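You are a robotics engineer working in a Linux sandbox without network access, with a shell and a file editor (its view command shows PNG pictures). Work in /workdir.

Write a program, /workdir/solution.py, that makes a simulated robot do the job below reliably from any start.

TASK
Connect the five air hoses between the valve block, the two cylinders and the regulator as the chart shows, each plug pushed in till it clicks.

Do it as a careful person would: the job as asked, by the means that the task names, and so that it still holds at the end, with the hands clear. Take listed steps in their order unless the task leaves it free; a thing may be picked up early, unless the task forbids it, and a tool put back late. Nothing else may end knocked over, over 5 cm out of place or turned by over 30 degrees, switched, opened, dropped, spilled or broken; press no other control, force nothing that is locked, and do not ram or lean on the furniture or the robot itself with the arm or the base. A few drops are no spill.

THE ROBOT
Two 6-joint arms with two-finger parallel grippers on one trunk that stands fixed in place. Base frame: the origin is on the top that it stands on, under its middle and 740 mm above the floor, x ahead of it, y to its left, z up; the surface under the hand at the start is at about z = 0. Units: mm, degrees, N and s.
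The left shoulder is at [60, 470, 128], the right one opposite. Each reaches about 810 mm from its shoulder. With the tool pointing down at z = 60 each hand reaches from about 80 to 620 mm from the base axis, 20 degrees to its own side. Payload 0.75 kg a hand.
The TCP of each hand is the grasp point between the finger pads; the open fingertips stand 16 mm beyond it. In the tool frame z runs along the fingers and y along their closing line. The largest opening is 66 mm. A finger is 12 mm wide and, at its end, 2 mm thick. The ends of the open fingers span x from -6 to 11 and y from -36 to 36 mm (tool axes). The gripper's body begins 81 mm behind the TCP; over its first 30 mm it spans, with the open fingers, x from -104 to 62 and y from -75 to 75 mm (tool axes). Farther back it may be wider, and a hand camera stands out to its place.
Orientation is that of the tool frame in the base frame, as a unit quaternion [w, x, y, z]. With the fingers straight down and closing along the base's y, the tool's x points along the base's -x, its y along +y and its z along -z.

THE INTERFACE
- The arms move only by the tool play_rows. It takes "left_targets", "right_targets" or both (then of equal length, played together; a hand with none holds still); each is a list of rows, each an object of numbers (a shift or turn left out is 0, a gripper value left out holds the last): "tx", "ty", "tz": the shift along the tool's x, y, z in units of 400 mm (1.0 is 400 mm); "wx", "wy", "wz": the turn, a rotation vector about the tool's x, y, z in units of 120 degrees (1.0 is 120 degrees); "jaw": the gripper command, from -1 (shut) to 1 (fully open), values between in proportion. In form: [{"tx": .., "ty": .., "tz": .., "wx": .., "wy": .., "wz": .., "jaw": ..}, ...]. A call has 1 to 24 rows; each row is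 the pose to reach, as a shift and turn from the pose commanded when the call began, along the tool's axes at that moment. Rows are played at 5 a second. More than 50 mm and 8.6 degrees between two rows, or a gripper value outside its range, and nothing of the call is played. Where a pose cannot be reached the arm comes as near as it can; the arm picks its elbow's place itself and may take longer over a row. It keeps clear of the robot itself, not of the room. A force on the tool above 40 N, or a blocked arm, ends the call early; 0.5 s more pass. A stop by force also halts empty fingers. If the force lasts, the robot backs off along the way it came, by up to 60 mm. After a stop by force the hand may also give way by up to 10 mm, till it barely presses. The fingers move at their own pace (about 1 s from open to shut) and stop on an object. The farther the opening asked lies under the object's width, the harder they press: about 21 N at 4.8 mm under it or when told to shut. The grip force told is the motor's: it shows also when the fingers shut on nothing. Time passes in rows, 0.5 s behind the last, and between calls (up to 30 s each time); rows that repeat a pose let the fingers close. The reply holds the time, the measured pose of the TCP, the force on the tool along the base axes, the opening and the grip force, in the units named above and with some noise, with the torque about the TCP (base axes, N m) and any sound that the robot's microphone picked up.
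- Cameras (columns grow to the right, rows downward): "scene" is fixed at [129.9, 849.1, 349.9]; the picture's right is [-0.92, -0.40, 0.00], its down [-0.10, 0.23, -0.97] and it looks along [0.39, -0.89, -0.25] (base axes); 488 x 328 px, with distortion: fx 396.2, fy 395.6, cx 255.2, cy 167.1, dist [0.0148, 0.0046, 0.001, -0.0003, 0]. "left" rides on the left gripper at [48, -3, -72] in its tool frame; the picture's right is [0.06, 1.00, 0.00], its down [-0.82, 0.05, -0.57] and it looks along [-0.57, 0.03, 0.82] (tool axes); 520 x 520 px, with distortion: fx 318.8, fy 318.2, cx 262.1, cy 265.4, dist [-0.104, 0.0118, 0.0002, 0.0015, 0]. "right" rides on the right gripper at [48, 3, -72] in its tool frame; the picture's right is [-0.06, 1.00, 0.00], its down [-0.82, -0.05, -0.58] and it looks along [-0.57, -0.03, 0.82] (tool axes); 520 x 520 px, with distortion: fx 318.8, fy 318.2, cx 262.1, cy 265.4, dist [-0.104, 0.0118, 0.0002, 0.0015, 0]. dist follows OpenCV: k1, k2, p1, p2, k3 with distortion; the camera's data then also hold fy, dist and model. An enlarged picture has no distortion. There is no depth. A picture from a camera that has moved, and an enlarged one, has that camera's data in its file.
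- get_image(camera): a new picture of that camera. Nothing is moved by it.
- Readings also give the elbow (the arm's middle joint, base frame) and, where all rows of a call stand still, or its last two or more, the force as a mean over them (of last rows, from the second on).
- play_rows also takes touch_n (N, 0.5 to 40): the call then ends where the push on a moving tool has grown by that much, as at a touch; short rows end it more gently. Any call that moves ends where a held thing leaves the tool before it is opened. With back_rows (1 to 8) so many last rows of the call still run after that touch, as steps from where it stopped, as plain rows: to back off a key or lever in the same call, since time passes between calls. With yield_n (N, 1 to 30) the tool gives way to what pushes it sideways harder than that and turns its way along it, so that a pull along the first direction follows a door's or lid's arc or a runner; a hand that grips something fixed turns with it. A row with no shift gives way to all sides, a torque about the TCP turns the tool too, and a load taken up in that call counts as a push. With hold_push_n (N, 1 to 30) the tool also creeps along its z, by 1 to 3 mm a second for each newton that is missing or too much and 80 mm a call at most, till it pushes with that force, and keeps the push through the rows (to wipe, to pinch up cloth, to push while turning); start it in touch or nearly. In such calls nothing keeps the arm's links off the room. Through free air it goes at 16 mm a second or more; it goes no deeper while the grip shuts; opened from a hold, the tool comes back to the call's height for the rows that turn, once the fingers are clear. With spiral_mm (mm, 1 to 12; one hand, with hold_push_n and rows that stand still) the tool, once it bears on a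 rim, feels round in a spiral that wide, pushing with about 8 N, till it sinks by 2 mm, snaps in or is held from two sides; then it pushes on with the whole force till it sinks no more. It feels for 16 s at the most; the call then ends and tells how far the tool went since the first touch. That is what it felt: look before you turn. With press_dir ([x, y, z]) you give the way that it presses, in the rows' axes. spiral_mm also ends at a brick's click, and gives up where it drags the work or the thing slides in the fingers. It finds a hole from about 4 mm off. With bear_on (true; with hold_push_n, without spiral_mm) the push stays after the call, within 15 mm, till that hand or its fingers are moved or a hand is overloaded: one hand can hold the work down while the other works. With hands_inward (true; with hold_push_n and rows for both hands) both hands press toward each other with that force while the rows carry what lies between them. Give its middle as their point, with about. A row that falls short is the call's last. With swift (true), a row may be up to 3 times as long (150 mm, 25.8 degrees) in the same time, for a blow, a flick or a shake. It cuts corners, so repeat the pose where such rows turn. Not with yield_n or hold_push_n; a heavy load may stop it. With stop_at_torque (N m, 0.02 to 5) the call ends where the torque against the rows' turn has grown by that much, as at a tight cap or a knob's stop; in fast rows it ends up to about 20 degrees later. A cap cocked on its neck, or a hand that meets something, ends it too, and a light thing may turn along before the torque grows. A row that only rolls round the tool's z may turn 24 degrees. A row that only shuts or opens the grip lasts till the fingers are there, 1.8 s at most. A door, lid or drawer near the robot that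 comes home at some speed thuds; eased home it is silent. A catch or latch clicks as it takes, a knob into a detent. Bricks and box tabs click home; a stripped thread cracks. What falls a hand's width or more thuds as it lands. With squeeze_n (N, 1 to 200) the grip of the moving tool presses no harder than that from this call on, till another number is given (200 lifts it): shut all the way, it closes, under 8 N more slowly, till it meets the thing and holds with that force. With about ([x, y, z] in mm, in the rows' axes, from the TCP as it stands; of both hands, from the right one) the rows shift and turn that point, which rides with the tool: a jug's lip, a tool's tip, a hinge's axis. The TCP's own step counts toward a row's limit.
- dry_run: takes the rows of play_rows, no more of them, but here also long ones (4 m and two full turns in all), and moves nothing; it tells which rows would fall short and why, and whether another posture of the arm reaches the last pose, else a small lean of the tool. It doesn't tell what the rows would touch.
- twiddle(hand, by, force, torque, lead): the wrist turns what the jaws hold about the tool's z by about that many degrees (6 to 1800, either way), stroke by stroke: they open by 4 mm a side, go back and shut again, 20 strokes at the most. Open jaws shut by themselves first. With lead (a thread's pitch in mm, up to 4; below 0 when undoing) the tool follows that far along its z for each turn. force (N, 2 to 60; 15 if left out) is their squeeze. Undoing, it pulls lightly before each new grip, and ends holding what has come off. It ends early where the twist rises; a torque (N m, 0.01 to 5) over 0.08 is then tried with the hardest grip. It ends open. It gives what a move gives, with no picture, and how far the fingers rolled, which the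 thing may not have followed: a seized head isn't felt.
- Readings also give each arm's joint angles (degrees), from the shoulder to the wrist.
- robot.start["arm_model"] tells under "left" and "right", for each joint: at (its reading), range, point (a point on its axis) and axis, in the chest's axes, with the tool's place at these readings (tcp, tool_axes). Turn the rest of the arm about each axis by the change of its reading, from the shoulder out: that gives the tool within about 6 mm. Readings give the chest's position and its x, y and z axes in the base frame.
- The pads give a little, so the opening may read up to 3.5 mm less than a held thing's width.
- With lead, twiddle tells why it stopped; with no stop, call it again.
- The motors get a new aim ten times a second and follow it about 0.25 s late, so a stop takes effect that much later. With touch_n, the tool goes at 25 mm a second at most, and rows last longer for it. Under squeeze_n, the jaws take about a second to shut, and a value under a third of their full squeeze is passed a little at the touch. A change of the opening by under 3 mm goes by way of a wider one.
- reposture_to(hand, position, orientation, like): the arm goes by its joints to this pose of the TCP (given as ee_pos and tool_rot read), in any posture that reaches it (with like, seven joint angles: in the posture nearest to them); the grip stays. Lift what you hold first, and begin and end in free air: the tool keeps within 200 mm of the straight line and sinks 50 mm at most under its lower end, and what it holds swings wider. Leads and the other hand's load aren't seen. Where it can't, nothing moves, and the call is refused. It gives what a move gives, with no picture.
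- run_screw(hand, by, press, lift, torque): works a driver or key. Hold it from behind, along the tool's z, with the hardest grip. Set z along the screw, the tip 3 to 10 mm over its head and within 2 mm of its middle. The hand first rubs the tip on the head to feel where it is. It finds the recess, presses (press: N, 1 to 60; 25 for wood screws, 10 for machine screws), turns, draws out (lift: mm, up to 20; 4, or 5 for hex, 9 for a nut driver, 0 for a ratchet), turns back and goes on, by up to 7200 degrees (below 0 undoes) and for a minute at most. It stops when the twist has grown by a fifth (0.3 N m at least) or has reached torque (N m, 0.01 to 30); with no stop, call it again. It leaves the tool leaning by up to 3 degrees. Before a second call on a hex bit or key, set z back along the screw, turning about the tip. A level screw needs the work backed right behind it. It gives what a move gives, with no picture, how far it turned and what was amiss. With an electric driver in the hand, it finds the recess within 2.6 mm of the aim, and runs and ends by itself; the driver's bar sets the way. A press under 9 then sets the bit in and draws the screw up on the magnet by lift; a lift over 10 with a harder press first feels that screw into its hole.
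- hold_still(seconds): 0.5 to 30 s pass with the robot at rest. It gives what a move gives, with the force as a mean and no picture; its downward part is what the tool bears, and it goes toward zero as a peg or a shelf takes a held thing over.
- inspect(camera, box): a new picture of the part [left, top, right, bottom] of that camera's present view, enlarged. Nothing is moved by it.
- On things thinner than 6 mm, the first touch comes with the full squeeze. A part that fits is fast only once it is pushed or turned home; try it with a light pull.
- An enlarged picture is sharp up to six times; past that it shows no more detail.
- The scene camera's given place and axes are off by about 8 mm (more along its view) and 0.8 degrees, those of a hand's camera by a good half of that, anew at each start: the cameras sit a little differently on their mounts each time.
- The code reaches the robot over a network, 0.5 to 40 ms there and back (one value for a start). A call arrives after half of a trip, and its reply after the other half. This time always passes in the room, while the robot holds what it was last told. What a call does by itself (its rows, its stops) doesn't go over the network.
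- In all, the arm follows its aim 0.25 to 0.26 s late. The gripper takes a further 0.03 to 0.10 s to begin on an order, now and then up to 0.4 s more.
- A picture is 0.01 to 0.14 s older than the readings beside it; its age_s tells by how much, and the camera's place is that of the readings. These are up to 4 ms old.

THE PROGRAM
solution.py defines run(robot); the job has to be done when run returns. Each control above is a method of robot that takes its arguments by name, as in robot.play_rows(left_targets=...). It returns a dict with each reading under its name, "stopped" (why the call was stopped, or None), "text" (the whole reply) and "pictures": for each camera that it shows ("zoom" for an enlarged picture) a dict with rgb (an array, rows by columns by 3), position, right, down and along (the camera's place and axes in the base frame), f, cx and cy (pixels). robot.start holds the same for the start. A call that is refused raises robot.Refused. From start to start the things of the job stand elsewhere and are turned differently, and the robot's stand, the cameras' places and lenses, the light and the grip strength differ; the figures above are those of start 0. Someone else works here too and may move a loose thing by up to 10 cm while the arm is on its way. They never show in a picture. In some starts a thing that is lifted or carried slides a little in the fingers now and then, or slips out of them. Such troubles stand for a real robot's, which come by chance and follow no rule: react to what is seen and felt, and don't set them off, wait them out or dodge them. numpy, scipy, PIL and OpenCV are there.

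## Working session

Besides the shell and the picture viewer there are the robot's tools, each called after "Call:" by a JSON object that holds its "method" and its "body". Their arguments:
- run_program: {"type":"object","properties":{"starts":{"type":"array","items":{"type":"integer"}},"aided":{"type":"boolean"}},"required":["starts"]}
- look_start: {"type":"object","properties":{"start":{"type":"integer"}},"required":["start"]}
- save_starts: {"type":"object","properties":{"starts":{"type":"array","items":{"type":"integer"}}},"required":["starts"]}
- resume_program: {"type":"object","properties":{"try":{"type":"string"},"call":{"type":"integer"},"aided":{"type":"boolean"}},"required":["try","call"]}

Start 0 reads:
time_s: 0.0
left_ee_pos: [319.2, 151.3, 265.0]
left_tool_rot: [-0.004, 0.002, 1.0, 0.007]
left_force: [0.4, 1.0, 0.4]
left_moment: [0.01, 0.01, -0.01]
left_grip_width: 66.1
left_finger_force: 0.1
left_joint angles: [50.9, 11.7, 0.0, 67.8, 0.0, 101.5, 50.7]
left_elbow: [137.0, 378.8, 412.0]
right_ee_pos: [313.5, -161.3, 265.3]
right_tool_rot: [-0.005, -0.003, 1.0, -0.006]
right_force: [0.1, 1.1, -0.1]
right_moment: [0.07, 0.02, -0.01]
right_grip_width: 65.9
right_finger_force: 0.1
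right_joint angles: [50.6, 9.2, 0.0, 71.1, 0.0, 100.6, 50.2]
right_elbow: [127.3, -386.1, 413.5]
chest position: [-0.1, 0.1, 128.0]
chest axes: [[1.0, 0.0, 0.0], [0.0, 1.0, 0.0], [0.0, 0.0, 1.0]]
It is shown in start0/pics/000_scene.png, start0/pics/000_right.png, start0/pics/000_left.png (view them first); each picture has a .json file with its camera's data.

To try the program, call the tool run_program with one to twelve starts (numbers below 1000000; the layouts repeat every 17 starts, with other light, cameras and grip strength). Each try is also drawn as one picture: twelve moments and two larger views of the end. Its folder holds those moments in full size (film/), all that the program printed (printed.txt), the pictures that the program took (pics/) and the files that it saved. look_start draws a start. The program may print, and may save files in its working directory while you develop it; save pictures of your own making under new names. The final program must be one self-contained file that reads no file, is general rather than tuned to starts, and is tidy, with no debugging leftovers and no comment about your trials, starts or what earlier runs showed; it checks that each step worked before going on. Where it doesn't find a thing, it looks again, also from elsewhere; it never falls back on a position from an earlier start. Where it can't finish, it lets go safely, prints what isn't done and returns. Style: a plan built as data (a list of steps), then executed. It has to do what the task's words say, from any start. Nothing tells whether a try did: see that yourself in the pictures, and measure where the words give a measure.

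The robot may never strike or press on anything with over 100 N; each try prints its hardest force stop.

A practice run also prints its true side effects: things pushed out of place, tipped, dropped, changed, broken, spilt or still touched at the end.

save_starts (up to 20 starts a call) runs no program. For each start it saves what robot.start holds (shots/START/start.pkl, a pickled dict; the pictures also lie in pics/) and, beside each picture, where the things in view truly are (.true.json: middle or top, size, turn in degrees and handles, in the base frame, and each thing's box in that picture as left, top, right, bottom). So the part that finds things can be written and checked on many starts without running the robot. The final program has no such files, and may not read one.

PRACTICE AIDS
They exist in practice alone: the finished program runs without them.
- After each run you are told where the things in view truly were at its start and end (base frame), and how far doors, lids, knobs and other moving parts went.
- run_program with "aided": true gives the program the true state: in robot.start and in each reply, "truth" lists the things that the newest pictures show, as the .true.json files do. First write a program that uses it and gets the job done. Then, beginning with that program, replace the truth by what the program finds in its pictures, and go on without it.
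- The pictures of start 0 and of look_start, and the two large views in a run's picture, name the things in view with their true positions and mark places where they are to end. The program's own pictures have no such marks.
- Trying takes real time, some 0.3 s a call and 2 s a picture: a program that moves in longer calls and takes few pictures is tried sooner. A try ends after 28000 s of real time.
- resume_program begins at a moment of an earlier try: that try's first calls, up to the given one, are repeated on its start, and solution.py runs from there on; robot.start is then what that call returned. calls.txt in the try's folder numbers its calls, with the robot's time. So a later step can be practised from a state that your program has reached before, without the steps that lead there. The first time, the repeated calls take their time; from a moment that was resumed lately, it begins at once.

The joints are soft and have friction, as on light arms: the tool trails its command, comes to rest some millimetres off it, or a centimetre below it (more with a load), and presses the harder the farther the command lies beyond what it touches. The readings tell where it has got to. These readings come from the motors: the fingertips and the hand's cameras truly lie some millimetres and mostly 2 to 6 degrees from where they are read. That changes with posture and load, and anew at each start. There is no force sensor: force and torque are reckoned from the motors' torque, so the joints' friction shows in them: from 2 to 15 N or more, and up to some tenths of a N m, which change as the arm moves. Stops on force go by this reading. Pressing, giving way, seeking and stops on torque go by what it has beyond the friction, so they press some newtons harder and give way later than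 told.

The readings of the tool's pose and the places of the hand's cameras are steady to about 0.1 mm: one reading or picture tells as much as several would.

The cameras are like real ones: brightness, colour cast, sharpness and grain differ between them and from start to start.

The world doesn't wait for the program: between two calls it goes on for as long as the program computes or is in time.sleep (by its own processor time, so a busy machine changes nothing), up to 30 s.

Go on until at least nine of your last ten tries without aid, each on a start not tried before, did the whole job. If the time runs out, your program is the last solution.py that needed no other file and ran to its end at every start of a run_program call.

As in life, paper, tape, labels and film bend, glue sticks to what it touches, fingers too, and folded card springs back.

```bash
cd /workdir; ls -laR . | head -50; cat start0/pics/*.json; nproc; free -g; python3 -c "import numpy, scipy, cv2, PIL; print(numpy.__version__, scipy.__version__, cv2.__version__, PIL.__version__)"; python3 --version
```

```text
.:
total 16
drwxr-xr-x  4 agent agent 4096 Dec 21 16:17 .
drwxr-xr-x 22 root  root  4096 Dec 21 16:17 ..
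drwxr-xr-x  2 agent agent 4096 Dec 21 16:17 pics
drwxr-xr-x  3 agent agent 4096 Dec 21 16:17 start0

./pics:
total 8
drwxr-xr-x 2 agent agent 4096 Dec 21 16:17 .
drwxr-xr-x 4 agent agent 4096 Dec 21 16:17 ..

./start0:
total 12
drwxr-xr-x 3 agent agent 4096 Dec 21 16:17 .
drwxr-xr-x 4 agent agent 4096 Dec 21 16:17 ..
drwxr-xr-x 2 agent agent 4096 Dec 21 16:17 pics

./start0/pics:
total 940
drwxr-xr-x 2 agent agent   4096 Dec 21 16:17 .
drwxr-xr-x 3 agent agent   4096 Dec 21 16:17 ..
-rw-r--r-- 1 agent agent    272 Jan  1  1970 000_left.json
-rw-r--r-- 1 agent agent 361883 Jan  1  1970 000_left.png
-rw-r--r-- 1 agent agent    275 Jan  1  1970 000_right.json
-rw-r--r-- 1 agent agent 329263 Jan  1  1970 000_right.png
-rw-r--r-- 1 agent agent    273 Jan  1  1970 000_scene.json
-rw-r--r-- 1 agent agent 243294 Jan  1  1970 000_scene.png
{"position": [272.3, 146.9, 336.1], "right": [-0.0563, 0.9983, 0.0137], "down": [0.8224, 0.0386, 0.5676], "along": [0.5661, 0.0432, -0.8231], "f": 318.8, "cx": 262.1, "cy": 265.4, "fy": 318.2, "dist": [-0.104, 0.0118, 0.0002, 0.0015, 0], "model": "radial", "age_s": 0.054}{"position": [265.8, -157.4, 337.4], "right": [0.0542, 0.9985, -0.0121], "down": [0.8228, -0.0377, 0.5671], "along": [0.5658, -0.0406, -0.8235], "f": 318.8, "cx": 262.1, "cy": 265.4, "fy": 318.2, "dist": [-0.104, 0.0118, 0.0002, 0.0015, 0], "model": "radial", "age_s": 0.053}{"position": [129.9, 849.1, 349.9], "right": [-0.9168, -0.3994, 0.0], "down": [-0.1012, 0.2323, -0.9674], "along": [0.3864, -0.8869, -0.2534], "f": 396.2, "cx": 255.2, "cy": 167.1, "fy": 395.6, "dist": [0.0148, 0.0046, 0.001, -0.0003, 0], "model": "radial", "age_s": 0.055}2
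               total        used        free      shared  buff/cache   available
Mem:               3           0           3           0           0           3
Swap:              0           0           0
2.3.5 1.16.1 4.12.0 12.3.0
Python 3.13.15
```

View /workdir/start0/pics/000_scene.png

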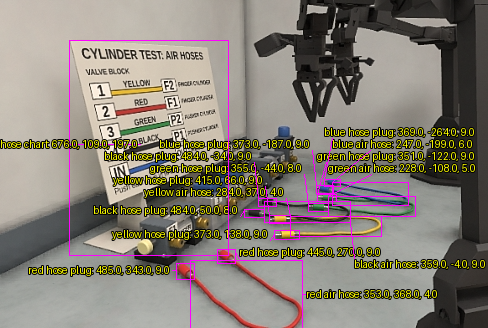

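View /workdir/start0/pics/000_left.png

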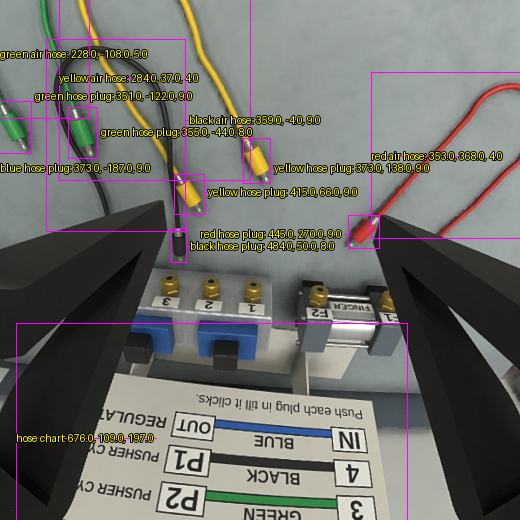

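View /workdir/start0/pics/000_right.png

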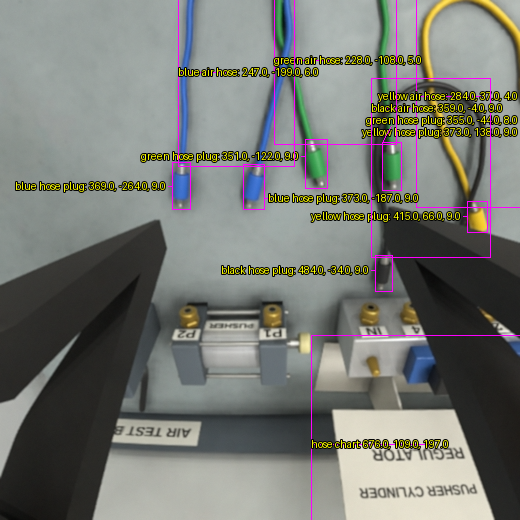

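Call:
{"method": "save_starts", "body": {"starts": [0,1,2,3,4,5,6,7,8,9,10,11,12,13,14,15,16]}}

```text
shots/0: start.pkl, pics/000_scene.true.json, pics/000_right.true.json, pics/000_left.true.json
shots/1: start.pkl, pics/000_scene.true.json, pics/000_right.true.json, pics/000_left.true.json
shots/2: start.pkl, pics/000_scene.true.json, pics/000_right.true.json, pics/000_left.true.json
shots/3: start.pkl, pics/000_scene.true.json, pics/000_right.true.json, pics/000_left.true.json
shots/4: start.pkl, pics/000_scene.true.json, pics/000_right.true.json, pics/000_left.true.json
shots/5: start.pkl, pics/000_scene.true.json, pics/000_right.true.json, pics/000_left.true.json
shots/6: start.pkl, pics/000_scene.true.json, pics/000_right.true.json, pics/000_left.true.json
shots/7: start.pkl, pics/000_scene.true.json, pics/000_right.true.json, pics/000_left.true.json
shots/8: start.pkl, pics/000_scene.true.json, pics/000_right.true.json, pics/000_left.true.json
shots/9: start.pkl, pics/000_scene.true.json, pics/000_right.true.json, pics/000_left.true.json
shots/10: start.pkl, pics/000_scene.true.json, pics/000_right.true.json, pics/000_left.true.json
shots/11: start.pkl, pics/000_scene.true.json, pics/000_right.true.json, pics/000_left.true.json
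shots/12: start.pkl, pics/000_scene.true.json, pics/000_right.true.json, pics/000_left.true.json
shots/13: start.pkl, pics/000_scene.true.json, pics/000_right.true.json, pics/000_left.true.json
shots/14: start.pkl, pics/000_scene.true.json, pics/000_right.true.json, pics/000_left.true.json
shots/15: start.pkl, pics/000_scene.true.json, pics/000_right.true.json, pics/000_left.true.json
shots/16: start.pkl, pics/000_scene.true.json, pics/000_right.true.json, pics/000_left.true.json
```

Call:
{"method": "look_start", "body": {"start": 1}}

```text
time_s: 0.0
left_ee_pos: [330.7, 122.3, 264.8]
left_tool_rot: [-0.003, 0.002, 1.0, 0.007]
left_force: [0.0, -0.4, 0.6]
left_moment: [0.02, 0.04, -0.02]
left_grip_width: 65.9
left_finger_force: 0.0
left_joint angles: [52.2, 18.6, 0.0, 57.6, -0.1, 104.6, 51.9]
left_elbow: [153.3, 351.2, 391.3]
right_ee_pos: [321.6, -144.2, 265.7]
right_tool_rot: [-0.004, -0.003, 1.0, -0.005]
right_force: [0.9, 1.0, 0.7]
right_moment: [0.01, -0.03, 0.02]
right_grip_width: 65.8
right_finger_force: 0.1
right_joint angles: [51.3, 13.1, 0.0, 65.6, 0.0, 102.0, 50.9]
right_elbow: [139.4, -371.1, 406.9]
chest position: [-0.1, 0.1, 128.1]
chest axes: [[1.0, 0.0, 0.0], [0.0, 1.0, 0.0], [0.0, 0.0, 1.0]]
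pictures: runs/002_start1/pics/000_scene.png, runs/002_start1/pics/000_right.png, runs/002_start1/pics/000_left.png
```

```bash
cd /workdir; ls -R shots/0; cat shots/0/pics/000_scene.true.json; echo; cat shots/0/pics/000_left.true.json; python3 -c "
import pickle
d=pickle.load(open('shots/0/start.pkl','rb'))
for k,v in d.items():
    if k=='pictures':
        for c,p in v.items():
            print(c,{kk:(vv.shape if kk=='rgb' else vv) for kk,vv in p.items()})
    else: print(k,repr(v))
"
```

```text
shots/0:
pics
start.pkl

shots/0/pics:
000_left.json
000_left.png
000_left.true.json
000_right.json
000_right.png
000_right.true.json
000_scene.json
000_scene.png
000_scene.true.json
{"time_s": 0.0, "things": [{"name": "red air hose", "centre": [353.0, 368.0, 4.0], "corners": [[292.0, 425.0, 3.0], [271.0, 374.0, 3.0], [425.0, 281.0, 8.0], [466.0, 354.0, 8.0]], "top_z": 8.0, "box": [190, 260, 302, 333]}, {"name": "red hose plug", "centre": [485.0, 343.0, 9.0], "size": [17.0, 17.0, 49.0], "yaw": -119.0, "tilt": 90, "foot_top_z": [0.0, 17.0], "box": [176, 263, 194, 279]}, {"name": "red hose plug", "centre": [445.0, 270.0, 9.0], "size": [17.0, 17.0, 49.0], "yaw": -119.0, "tilt": 90, "foot_top_z": [0.0, 17.0], "box": [217, 249, 235, 263]}, {"name": "yellow air hose", "centre": [284.0, 37.0, 4.0], "corners": [[353.0, 127.0, 8.0], [206.0, 20.0, 3.0], [222.0, -26.0, 3.0], [396.0, 54.0, 8.0]], "top_z": 8.0, "box": [290, 216, 381, 236]}, {"name": "yellow hose plug", "centre": [373.0, 138.0, 9.0], "size": [17.0, 17.0, 49.0], "yaw": -59.0, "tilt": 90, "foot_top_z": [0.0, 17.0], "box": [274, 230, 299, 239]}, {"name": "yellow hose plug", "centre": [415.0, 66.0, 9.0], "size": [17.0, 17.0, 49.0], "yaw": -59.0, "tilt": 90, "foot_top_z": [0.0, 17.0], "box": [269, 215, 290, 223]}, {"name": "green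 air hose", "centre": [228.0, -108.0, 5.0], "corners": [[332.0, -48.0, 8.0], [146.0, -103.0, 6.0], [154.0, -151.0, 10.0], [329.0, -128.0, 8.0]], "top_z": 10.0, "box": [328, 196, 415, 216]}, {"name": "green hose plug", "centre": [355.0, -44.0, 8.0], "size": [17.0, 17.0, 49.0], "yaw": -78.0, "tilt": 90, "foot_top_z": [-1.0, 18.0], "box": [308, 203, 328, 211]}, {"name": "green hose plug", "centre": [351.0, -122.0, 9.0], "size": [17.0, 17.0, 49.0], "yaw": -74.0, "tilt": 90, "foot_top_z": [0.0, 17.0], "box": [317, 194, 336, 201]}, {"name": "black air hose", "centre": [359.0, -4.0, 9.0], "corners": [[461.0, 50.0, 8.0], [298.0, 32.0, 9.0], [294.0, -52.0, 11.0], [462.0, -34.0, 8.0]], "top_z": 14.0, "box": [264, 201, 350, 222]}, {"name": "black hose plug", "centre": [484.0, 50.0, 8.0], "size": [17.0, 17.0, 49.0], "yaw": -90.0, "tilt": 90, "foot_top_z": [-1.0, 18.0], "box": [244, 209, 264, 217]}, {"name": "black hose plug", "centre": [484.0, -34.0, 9.0], "size": [17.0, 17.0, 49.0], "yaw": -89.0, "tilt": 90, "foot_top_z": [0.0, 17.0], "box": [258, 198, 276, 206]}, {"name": "blue air hose", "centre": [247.0, -199.0, 6.0], "corners": [[174.0, -154.0, 4.0], [169.0, -214.0, 3.0], [347.0, -259.0, 8.0], [351.0, -181.0, 10.0]], "top_z": 10.0, "box": [332, 182, 408, 205]}, {"name": "blue hose plug", "centre": [373.0, -187.0, 9.0], "size": [17.0, 17.0, 49.0], "yaw": -106.0, "tilt": 87, "foot_top_z": [-1.0, 19.0], "box": [316, 185, 333, 193]}, {"name": "blue hose plug", "centre": [369.0, -264.0, 9.0], "size": [17.0, 17.0, 49.0], "yaw": -101.0, "tilt": 90, "foot_top_z": [0.0, 17.0], "box": [324, 179, 340, 186]}, {"name": "hose chart", "centre": [676.0, 109.0, 197.0], "size": [420.0, 110.0, 393.0], "yaw": -94.0, "tilt": 0, "foot_top_z": [0.0, 393.0], "box": [69, 40, 228, 255]}]}
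{"time_s": 0.0, "things": [{"name": "red air hose", "centre": [353.0, 368.0, 4.0], "corners": [[292.0, 425.0, 3.0], [271.0, 374.0, 3.0], [425.0, 281.0, 8.0], [466.0, 354.0, 8.0]], "top_z": 8.0, "box": [371, 72, 552, 238]}, {"name": "red hose plug", "centre": [485.0, 343.0, 9.0], "size": [17.0, 17.0, 49.0], "yaw": -119.0, "tilt": 90, "foot_top_z": [0.0, 17.0]}, {"name": "red hose plug", "centre": [445.0, 270.0, 9.0], "size": [17.0, 17.0, 49.0], "yaw": -119.0, "tilt": 90, "foot_top_z": [0.0, 17.0], "box": [348, 215, 379, 248]}, {"name": "yellow air hose", "centre": [284.0, 37.0, 4.0], "corners": [[353.0, 127.0, 8.0], [206.0, 20.0, 3.0], [222.0, -26.0, 3.0], [396.0, 54.0, 8.0]], "top_z": 8.0, "box": [59, -25, 250, 180]}, {"name": "yellow hose plug", "centre": [373.0, 138.0, 9.0], "size": [17.0, 17.0, 49.0], "yaw": -59.0, "tilt": 90, "foot_top_z": [0.0, 17.0], "box": [243, 138, 270, 183]}, {"name": "yellow hose plug", "centre": [415.0, 66.0, 9.0], "size": [17.0, 17.0, 49.0], "yaw": -59.0, "tilt": 90, "foot_top_z": [0.0, 17.0], "box": [174, 174, 204, 214]}, {"name": "green air hose", "centre": [228.0, -108.0, 5.0], "corners": [[332.0, -48.0, 8.0], [146.0, -103.0, 6.0], [154.0, -151.0, 10.0], [329.0, -128.0, 8.0]], "top_z": 10.0, "box": [-20, -15, 89, 118]}, {"name": "green hose plug", "centre": [355.0, -44.0, 8.0], "size": [17.0, 17.0, 49.0], "yaw": -78.0, "tilt": 90, "foot_top_z": [-1.0, 18.0], "box": [68, 107, 97, 158]}, {"name": "green hose plug", "centre": [351.0, -122.0, 9.0], "size": [17.0, 17.0, 49.0], "yaw": -74.0, "tilt": 90, "foot_top_z": [0.0, 17.0], "box": [-6, 101, 31, 153]}, {"name": "black air hose", "centre": [359.0, -4.0, 9.0], "corners": [[461.0, 50.0, 8.0], [298.0, 32.0, 9.0], [294.0, -52.0, 11.0], [462.0, -34.0, 8.0]], "top_z": 14.0, "box": [46, 39, 185, 231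]}, {"name": "black hose plug", "centre": [484.0, 50.0, 8.0], "size": [17.0, 17.0, 49.0], "yaw": -90.0, "tilt": 90, "foot_top_z": [-1.0, 18.0], "box": [171, 228, 186, 262]}, {"name": "black hose plug", "centre": [484.0, -34.0, 9.0], "size": [17.0, 17.0, 49.0], "yaw": -89.0, "tilt": 90, "foot_top_z": [0.0, 17.0]}, {"name": "blue air hose", "centre": [247.0, -199.0, 6.0], "corners": [[174.0, -154.0, 4.0], [169.0, -214.0, 3.0], [347.0, -259.0, 8.0], [351.0, -181.0, 10.0]], "top_z": 10.0}, {"name": "blue hose plug", "centre": [373.0, -187.0, 9.0], "size": [17.0, 17.0, 49.0], "yaw": -106.0, "tilt": 87, "foot_top_z": [-1.0, 19.0], "box": [-24, 146, -20, 160]}, {"name": "blue hose plug", "centre": [369.0, -264.0, 9.0], "size": [17.0, 17.0, 49.0], "yaw": -101.0, "tilt": 90, "foot_top_z": [0.0, 17.0]}, {"name": "hose chart", "centre": [676.0, 109.0, 197.0], "size": [420.0, 110.0, 393.0], "yaw": -94.0, "tilt": 0, "foot_top_z": [0.0, 393.0], "box": [16, 323, 407, 551]}]}stopped None
text 'time_s: 0.0\nleft_ee_pos: [319.2, 151.3, 265.0]\nleft_tool_rot: [-0.004, 0.002, 1.0, 0.007]\nleft_force: [0.4, 1.0, 0.4]\nleft_moment: [0.01, 0.01, -0.01]\nleft_grip_width: 66.1\nleft_finger_force: 0.1\nleft_joint angles: [50.9, 11.7, 0.0, 67.8, 0.0, 101.5, 50.7]\nleft_elbow: [137.0, 378.8, 412.0]\nright_ee_pos: [313.5, -161.3, 265.3]\nright_tool_rot: [-0.005, -0.003, 1.0, -0.006]\nright_force: [0.1, 1.1, -0.1]\nright_moment: [0.07, 0.02, -0.01]\nright_grip_width: 65.9\nright_finger_force: 0.1\nright_joint angles: [50.6, 9.2, 0.0, 71.1, 0.0, 100.6, 50.2]\nright_elbow: [127.3, -386.1, 413.5]\nchest position: [-0.1, 0.1, 128.0]\nchest axes: [[1.0, 0.0, 0.0], [0.0, 1.0, 0.0], [0.0, 0.0, 1.0]]'
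time_s 0.0
left_ee_pos [319.2, 151.3, 265.0]
left_tool_rot [-0.004, 0.002, 1.0, 0.007]
left_force [0.4, 1.0, 0.4]
left_moment [0.01, 0.01, -0.01]
left_grip_width 66.1
left_finger_force 0.1
left_joint angles [50.9, 11.7, 0.0, 67.8, 0.0, 101.5, 50.7]
left_elbow [137.0, 378.8, 412.0]
right_ee_pos [313.5, -161.3, 265.3]
right_tool_rot [-0.005, -0.003, 1.0, -0.006]
right_force [0.1, 1.1, -0.1]
right_moment [0.07, 0.02, -0.01]
right_grip_width 65.9
right_finger_force 0.1
right_joint angles [50.6, 9.2, 0.0, 71.1, 0.0, 100.6, 50.2]
right_elbow [127.3, -386.1, 413.5]
chest position [-0.1, 0.1, 128.0]
chest axes [[1.0, 0.0, 0.0], [0.0, 1.0, 0.0], [0.0, 0.0, 1.0]]
scene {'position': array([129.9, 849.1, 349.9]), 'right': array([-0.9168, -0.3994,  0.    ]), 'down': array([-0.1012,  0.2323, -0.9674]), 'along': array([ 0.3864, -0.8869, -0.2534]), 'f': 396.2, 'cx': 255.2, 'cy': 167.1, 'fy': 395.6, 'dist': array([ 0.0148,  0.0046,  0.001 , -0.0003,  0.    ]), 'model': 'radial', 'age_s': 0.055, 'rgb': (328, 488, 3)}
right {'position': array([ 265.8, -157.4,  337.4]), 'right': array([ 0.0542,  0.9985, -0.0121]), 'down': array([ 0.8228, -0.0377,  0.5671]), 'along': array([ 0.5658, -0.0406, -0.8235]), 'f': 318.8, 'cx': 262.1, 'cy': 265.4, 'fy': 318.2, 'dist': array([-0.104 ,  0.0118,  0.0002,  0.0015,  0.    ]), 'model': 'radial', 'age_s': 0.053, 'rgb': (520, 520, 3)}
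left {'position': array([272.3, 146.9, 336.1]), 'right': array([-0.0563,  0.9983,  0.0137]), 'down': array([0.8224, 0.0386, 0.5676]), 'along': array([ 0.5661,  0.0432, -0.8231]), 'f': 318.8, 'cx': 262.1, 'cy': 265.4, 'fy': 318.2, 'dist': array([-0.104 ,  0.0118,  0.0002,  0.0015,  0.    ]), 'model': 'radial', 'age_s': 0.054, 'rgb': (520, 520, 3)}
arm_model {'left': {'at': [50.9, 11.69, 0.0, 67.78, -0.02, 101.49, 50.67], 'range': [[-175.0, 175.0], [-104.0, 70.0], [0.0, 0.0], [2.0, 178.0], [-175.0, 175.0], [-105.0, 126.0], [-175.0, 175.0]], 'point': [[60.0, 470.0, -48.0], [60.0, 470.0, 0.0], [60.0, 470.0, 0.0], [135.1, 377.6, 281.7], [259.1, 225.0, 318.3], [321.1, 148.7, 336.6], [320.1, 150.1, 231.9]], 'axis': [[0.0, 0.0, -1.0], [0.776, 0.6307, 0.0], [0.0, 0.0, 0.0], [0.776, 0.6307, 0.0], [-0.6201, 0.763, -0.1828], [0.776, 0.6307, 0.0004], [0.0102, -0.0132, 0.9999]], 'slides': [False, False, False, False, False, False, False], 'tcp': [319.2, 151.3, 136.9], 'tool_axes': [[-1.0, 0.0031, 0.0095], [0.0032, 0.9999, 0.0131], [-0.0094, 0.0131, -0.9999]]}, 'right': {'at': [50.59, 9.25, 0.0, 71.07, 0.04, 100.58, 50.2], 'range': [[-175.0, 175.0], [-104.0, 70.0], [0.0, 0.0], [2.0, 178.0], [-175.0, 175.0], [-105.0, 126.0], [-175.0, 175.0]], 'point': [[60.0, -470.0, -48.0], [60.0, -470.0, 0.0], [60.0, -470.0, 0.0], [127.9, -387.4, 286.6], [253.1, -235.0, 320.2], [315.7, -158.9, 337.0], [314.6, -160.1, 232.3]], 'axis': [[0.0, 0.0, 1.0], [-0.7726, 0.6349, 0.0], [0.0, 0.0, 0.0], [-0.7726, 0.6349, 0.0], [0.6259, 0.7616, 0.1682], [-0.7727, 0.6348, 0.0008], [-0.0106, -0.0117, -0.9999]], 'slides': [False, False, False, False, False, False, False], 'tcp': [313.6, -161.2, 137.3], 'tool_axes': [[-0.9999, -0.0061, 0.0099], [-0.0062, 0.9999, -0.0116], [-0.0098, -0.0117, -0.9999]]}}
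```

```bash
cd /workdir; mkdir -p v; python3 -c "
import pickle, numpy as np, cv2
for g,ss in enumerate([range(0,3),range(3,6),range(6,9),range(9,12),range(12,15),range(15,17)]):
    rows=[]
    for s in ss:
        d=pickle.load(open(f'shots/{s}/start.pkl','rb'))
        P=d['pictures']
        sc=cv2.resize(P['scene']['rgb'],None,fx=520/328,fy=520/328,interpolation=cv2.INTER_CUBIC)
        row=np.hstack([sc,np.rot90(P['left']['rgb'],2),np.rot90(P['right']['rgb'],2)]).copy()
        cv2.putText(row,str(s),(5,30),0,1,(255,0,0),2)
        rows.append(row)
    cv2.imwrite(f'v/all{g}.png',np.vstack(rows)[:,:,::-1])
"
```

```text
(no output)
```

View /workdir/v/all0.png

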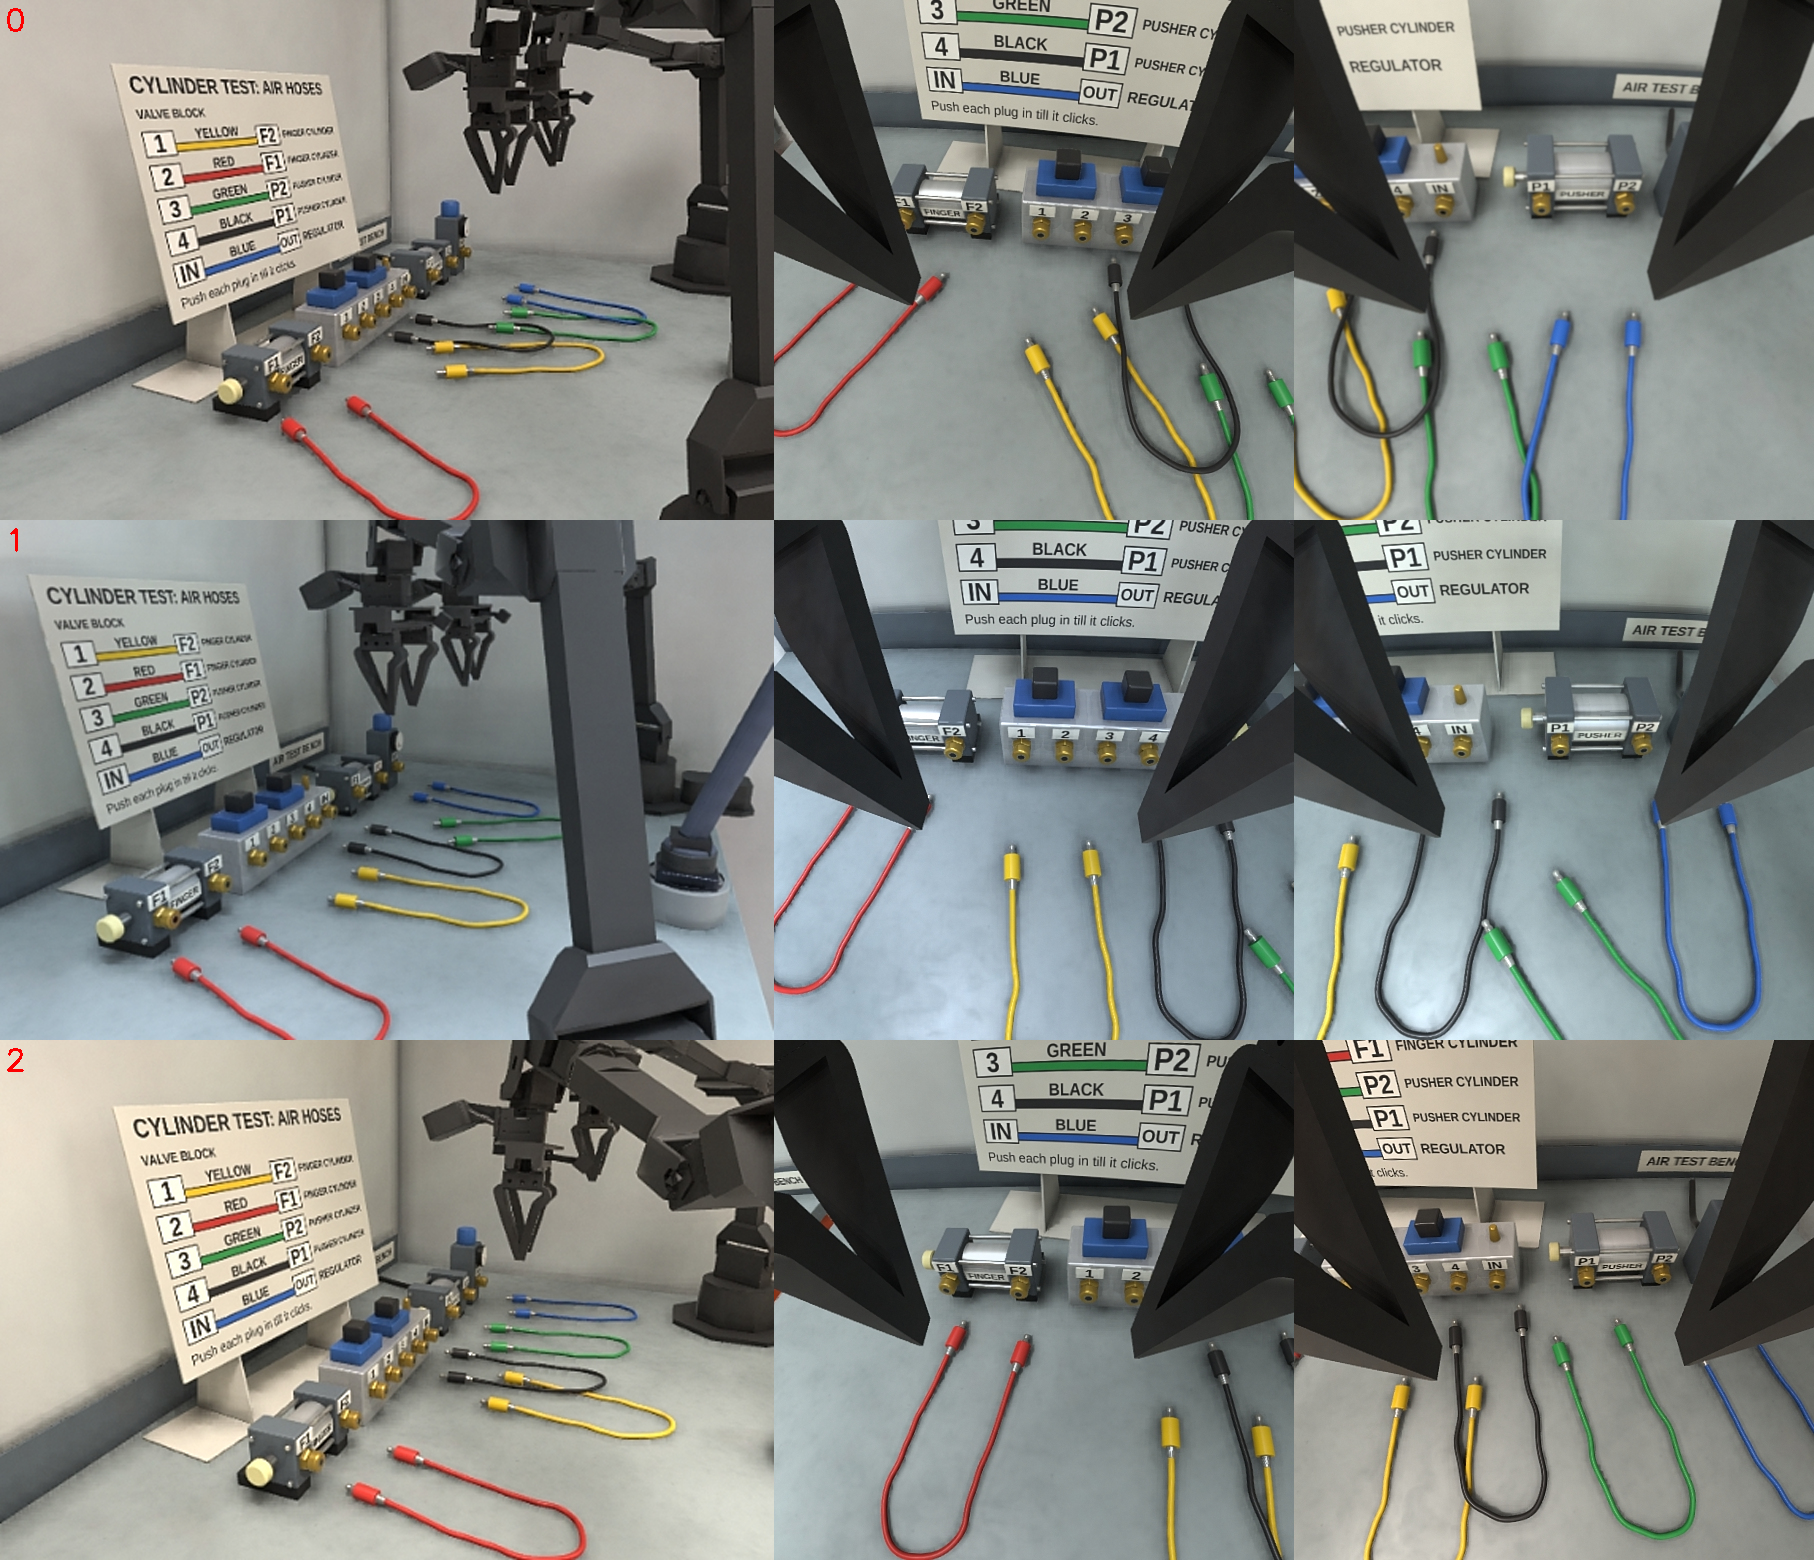

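View /workdir/v/all1.png

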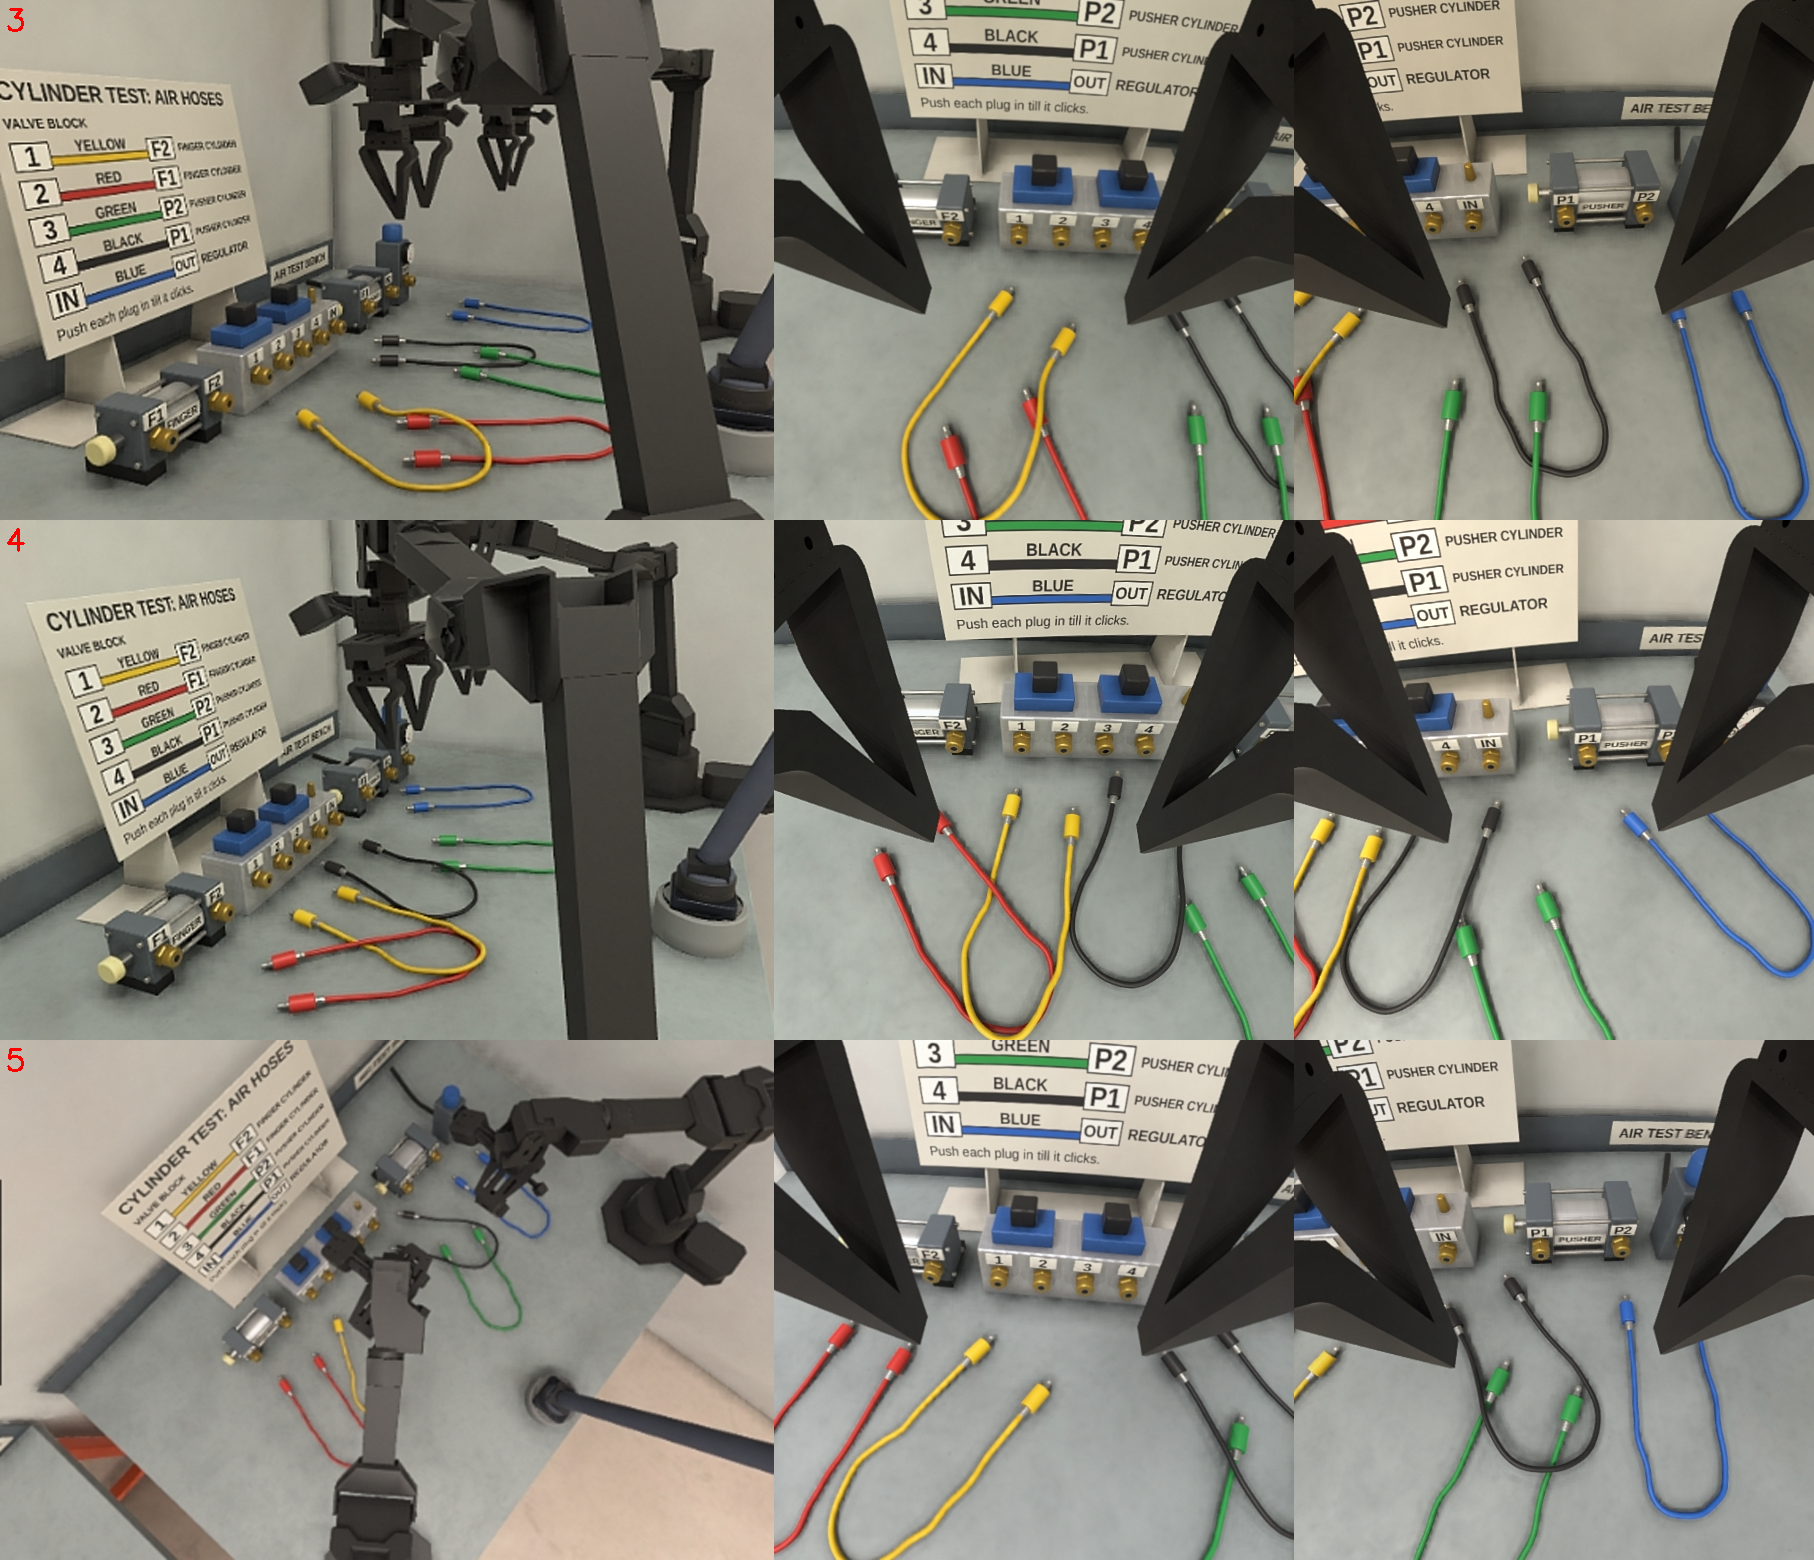

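```bash
cd /workdir; python3 -c "
import pickle, numpy as np, cv2
ims=[]
for s in range(6,18):
    if s==17: ims.append(np.zeros_like(ims[0])); break
    d=pickle.load(open(f'shots/{s}/start.pkl','rb'))
    im=d['pictures']['scene']['rgb'].copy()
    cv2.putText(im,str(s),(5,30),0,1,(255,0,0),2)
    ims.append(im)
    print(s, im.shape, d['pictures']['scene']['position'], d['left_ee_pos'], d['right_ee_pos'], d['pictures']['left']['f'], d['pictures']['left']['dist'], d['pictures']['left']['rgb'].shape)
cv2.imwrite('v/sc.png',np.vstack([np.hstack(ims[i:i+3]) for i in range(0,12,3)])[:,:,::-1])
import json
for s in range(17):
    T={}
    for c in ['scene','left','right']:
        for t in json.load(open(f'shots/{s}/pics/000_{c}.true.json'))['things']:
            T[(t['name'],tuple(t['centre']))]=t
    print(s, [(k[0].split()[0][:3],[int(x) for x in k[1]],t.get('yaw')) for k,t in T.items() if 'plug' in k[0] or 'chart' in k[0]], set(k[0] for k in T if 'hose' not in k[0]))
"
```

```text
6 (328, 488, 3) [236.1 809.9 403.1] [314.8, 158.7, 265.1] [329.8, -124.9, 264.6] 318.8 [-0.104   0.0118  0.0002  0.0015  0.    ] (520, 520, 3)
7 (328, 488, 3) [ 67.2 772.4 365.2] [260.6, 124.7, 307.6] [321.4, -145.3, 264.8] 318.8 [-0.104   0.0118  0.0002  0.0015  0.    ] (520, 520, 3)
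8 (328, 488, 3) [218.4 803.3 384.1] [327.1, 132.0, 265.1] [325.3, -136.3, 265.1] 318.8 [-0.104   0.0118  0.0002  0.0015  0.    ] (520, 520, 3)
9 (328, 488, 3) [5.000e-01 7.537e+02 3.311e+02] [265.2, 114.6, 290.9] [331.5, -120.1, 264.6] 318.8 [-0.104   0.0118  0.0002  0.0015  0.    ] (520, 520, 3)
10 (328, 488, 3) [ 158.6  137.8 1143.1] [396.2, 470.4, 259.6] [376.2, -306.8, 265.7] 318.8 [-0.104   0.0118  0.0002  0.0015  0.    ] (520, 520, 3)
11 (328, 488, 3) [  59.3  199.2 1365.4] [283.5, 51.0, 264.1] [278.2, -217.2, 298.5] 318.8 [-0.104   0.0118  0.0002  0.0015  0.    ] (520, 520, 3)
12 (328, 488, 3) [228.8 790.5 458.7] [337.3, 102.7, 264.1] [306.8, -174.5, 265.1] 318.8 [-0.104   0.0118  0.0002  0.0015  0.    ] (520, 520, 3)
13 (328, 488, 3) [  31.   239.5 1100. ] [397.3, 469.6, 286.6] [385.5, -389.7, 292.2] 318.8 [-0.104   0.0118  0.0002  0.0015  0.    ] (520, 520, 3)
14 (328, 488, 3) [147.1 774.3 418.1] [281.9, 61.1, 264.2] [288.9, -203.6, 297.6] 318.8 [-0.104   0.0118  0.0002  0.0015  0.    ] (520, 520, 3)
15 (328, 488, 3) [219.4 672.4 698.8] [333.1, 115.6, 264.7] [322.1, -143.8, 265.6] 318.8 [-0.104   0.0118  0.0002  0.0015  0.    ] (520, 520, 3)
16 (328, 488, 3) [218.9 737.7 399.8] [286.5, 35.2, 264.2] [327.6, -259.7, 266.4] 318.8 [-0.104   0.0118  0.0002  0.0015  0.    ] (520, 520, 3)
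0 [('red', [485, 343, 9], -119.0), ('red', [445, 270, 9], -119.0), ('yel', [373, 138, 9], -59.0), ('yel', [415, 66, 9], -59.0), ('gre', [355, -44, 8], -78.0), ('gre', [351, -122, 9], -74.0), ('bla', [484, 50, 8], -90.0), ('bla', [484, -34, 9], -89.0), ('blu', [373, -187, 9], -106.0), ('blu', [369, -264, 9], -101.0), ('hos', [676, 109, 197], -94.0)] set()
1 [('red', [477, 341, 9], -108.0), ('red', [451, 261, 9], -108.0), ('yel', [391, 148, 9], -85.0), ('yel', [398, 64, 9], -85.0), ('gre', [311, -102, 9], -56.0), ('gre', [358, -171, 9], -56.0), ('bla', [451, -13, 9], -90.0), ('bla', [452, -97, 9], -90.0), ('blu', [446, -287, 9], -97.0), ('blu', [436, -370, 9], -97.0), ('hos', [710, 34, 197], -89.0)] set()
2 [('red', [464, 250, 9], -98.0), ('red', [452, 167, 9], -98.0), ('yel', [382, 8, 9], -91.0), ('yel', [380, -79, 9], -91.0), ('gre', [429, -182, 9], -76.0), ('gre', [450, -264, 9], -76.0), ('bla', [458, -48, 8], -81.0), ('bla', [478, -132, 8], -85.0), ('blu', [425, -353, 9], -74.0), ('blu', [448, -434, 9], -74.0), ('hos', [692, 43, 197], -97.0)] set()
3 [('red', [293, 148, 9], -64.0), ('red', [330, 72, 9], -64.0), ('yel', [447, 113, 9], -121.0), ('yel', [404, 41, 9], -121.0), ('gre', [313, -91, 9], -94.0), ('gre', [307, -175, 9], -95.0), ('bla', [434, -94, 9], -69.0), ('bla', [464, -173, 9], -69.0), ('blu', [400, -339, 9], -88.0), ('blu', [402, -423, 9], -88.0), ('hos', [709, 39, 197], -90.0)] set()
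4 [('red', [376, 291, 9], -57.0), ('red', [431, 239, 9], -48.0), ('yel', [452, 156, 8], -101.0), ('yel', [427, 85, 8], -97.0), ('gre', [326, -35, 9], -69.0), ('gre', [356, -114, 9], -69.0), ('bla', [480, 28, 9], -105.0), ('bla', [458, -53, 9], -105.0), ('blu', [442, -220, 9], -58.0), ('blu', [486, -291, 9], -58.0), ('hos', [696, 40, 197], -85.0)] set()
5 [('red', [440, 324, 9], -105.0), ('red', [418, 243, 9], -105.0), ('yel', [440, 159, 9], -124.0), ('yel', [393, 89, 9], -124.0), ('gre', [368, -119, 9], -113.0), ('gre', [335, -196, 9], -113.0), ('bla', [446, -60, 9], -60.0), ('bla', [487, -134, 9], -60.0), ('blu', [445, -272, 9], -93.0), ('blu', [441, -356, 9], -93.0), ('hos', [698, 64, 197], -89.0)] set()
6 [('red', [421, 326, 9], -68.0), ('red', [453, 248, 9], -68.0), ('yel', [371, 142, 9], -85.0), ('yel', [379, 58, 9], -85.0), ('gre', [402, -99, 9], -80.0), ('gre', [415, -182, 8], -82.0), ('bla', [480, -28, 9], -80.0), ('bla', [494, -111, 9], -80.0), ('blu', [400, -304, 9], -68.0), ('blu', [432, -382, 9], -68.0), ('hos', [708, 47, 197], -88.0)] set()
7 [('red', [428, 209, 9], -88.0), ('red', [433, 126, 9], -87.0), ('yel', [464, 252, 8], -92.0), ('yel', [457, 168, 9], -92.0), ('gre', [363, -97, 9], -80.0), ('gre', [365, -200, 9], -89.0), ('bla', [460, -14, 9], -76.0), ('bla', [473, -97, 9], -75.0), ('blu', [383, -261, 9], -70.0), ('blu', [412, -339, 9], -70.0), ('hos', [698, 13, 197], -87.0)] set()
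8 [('red', [428, 286, 9], -87.0), ('red', [433, 202, 9], -87.0), ('yel', [416, 154, 9], -87.0), ('yel', [412, 84, 9], -79.0), ('gre', [307, -101, 9], -53.0), ('gre', [370, -182, 9], -60.0), ('bla', [416, -5, 8], -113.0), ('bla', [410, -45, 8], -98.0), ('blu', [353, -299, 9], -129.0), ('blu', [313, -344, 9], -119.0), ('hos', [715, -53, 197], -89.0)] set()
9 [('red', [390, 301, 9], -61.0), ('red', [423, 222, 9], -62.0), ('yel', [439, 142, 8], -98.0), ('yel', [448, 60, 9], -95.0), ('gre', [450, -121, 9], -88.0), ('gre', [461, -205, 9], -84.0), ('bla', [477, 99, 9], -74.0), ('bla', [502, 16, 9], -73.0), ('blu', [360, -213, 14], -119.0), ('blu', [362, -239, 9], -98.0), ('hos', [703, 70, 197], -90.0)] set()
10 [('red', [419, 188, 9], -92.0), ('red', [415, 105, 9], -92.0), ('yel', [337, 61, 9], -76.0), ('yel', [354, -15, 9], -76.0), ('gre', [330, -224, 9], -109.0), ('gre', [302, -303, 9], -109.0), ('bla', [335, -76, 9], -111.0), ('bla', [313, -145, 9], -108.0), ('blu', [426, -327, 9], -101.0), ('blu', [411, -409, 9], -101.0), ('hos', [654, 11, 197], -93.0)] set()
11 [('red', [399, 285, 9], -89.0), ('red', [401, 201, 9], -89.0), ('yel', [379, 113, 9], -65.0), ('yel', [415, 37, 9], -65.0), ('gre', [415, -180, 9], -120.0), ('gre', [372, -252, 9], -120.0), ('bla', [474, -78, 8], -84.0), ('bla', [482, -161, 9], -85.0), ('blu', [438, -349, 9], -104.0), ('blu', [418, -430, 9], -104.0), ('hos', [689, 54, 197], -93.0)] set()
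12 [('red', [364, 309, 9], -69.0), ('red', [393, 230, 9], -69.0), ('yel', [404, 166, 9], -87.0), ('yel', [408, 82, 9], -87.0), ('gre', [366, -105, 9], -117.0), ('gre', [328, -180, 9], -117.0), ('bla', [482, 11, 9], -102.0), ('bla', [464, -71, 9], -102.0), ('blu', [436, -284, 9], -95.0), ('blu', [429, -368, 9], -95.0), ('hos', [704, 100, 197], -87.0)] set()
13 [('red', [386, 197, 9], -113.0), ('red', [353, 120, 9], -113.0), ('yel', [327, -25, 9], -86.0), ('yel', [335, -112, 8], -88.0), ('gre', [234, -136, 8], -78.0), ('gre', [241, -242, 9], -83.0), ('bla', [421, 6, 9], -96.0), ('bla', [413, -78, 9], -95.0), ('blu', [293, -258, 9], -92.0), ('blu', [304, -331, 9], -90.0)] set()
14 [('red', [382, 282, 9], -118.0), ('red', [344, 208, 9], -118.0), ('yel', [306, -28, 9], -85.0), ('yel', [323, -73, 9], -73.0), ('gre', [409, -163, 9], -113.0), ('gre', [376, -240, 9], -113.0), ('bla', [389, 54, 9], -74.0), ('bla', [421, -24, 9], -73.0), ('blu', [253, -199, 9], -97.0), ('blu', [242, -282, 9], -97.0), ('hos', [634, 9, 197], -87.0)] set()
15 [('red', [433, 295, 9], -77.0), ('red', [463, 216, 9], -73.0), ('yel', [435, 135, 9], -144.0), ('yel', [399, 86, 9], -138.0), ('gre', [403, -24, 9], -95.0), ('gre', [395, -107, 9], -95.0), ('bla', [501, -91, 9], -119.0), ('bla', [460, -164, 8], -119.0), ('blu', [368, -261, 9], -88.0), ('blu', [371, -345, 9], -88.0), ('hos', [692, 5, 197], -91.0)] set()
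16 [('red', [413, 243, 8], -59.0), ('red', [457, 184, 8], -56.0), ('yel', [404, 48, 9], -112.0), ('yel', [376, -24, 9], -111.0), ('gre', [483, -244, 9], -78.0), ('gre', [500, -327, 9], -78.0), ('bla', [461, -116, 9], -89.0), ('bla', [463, -200, 9], -89.0), ('blu', [324, -335, 9], -111.0), ('blu', [294, -414, 9], -111.0), ('hos', [691, -11, 197], -87.0)] set()
```

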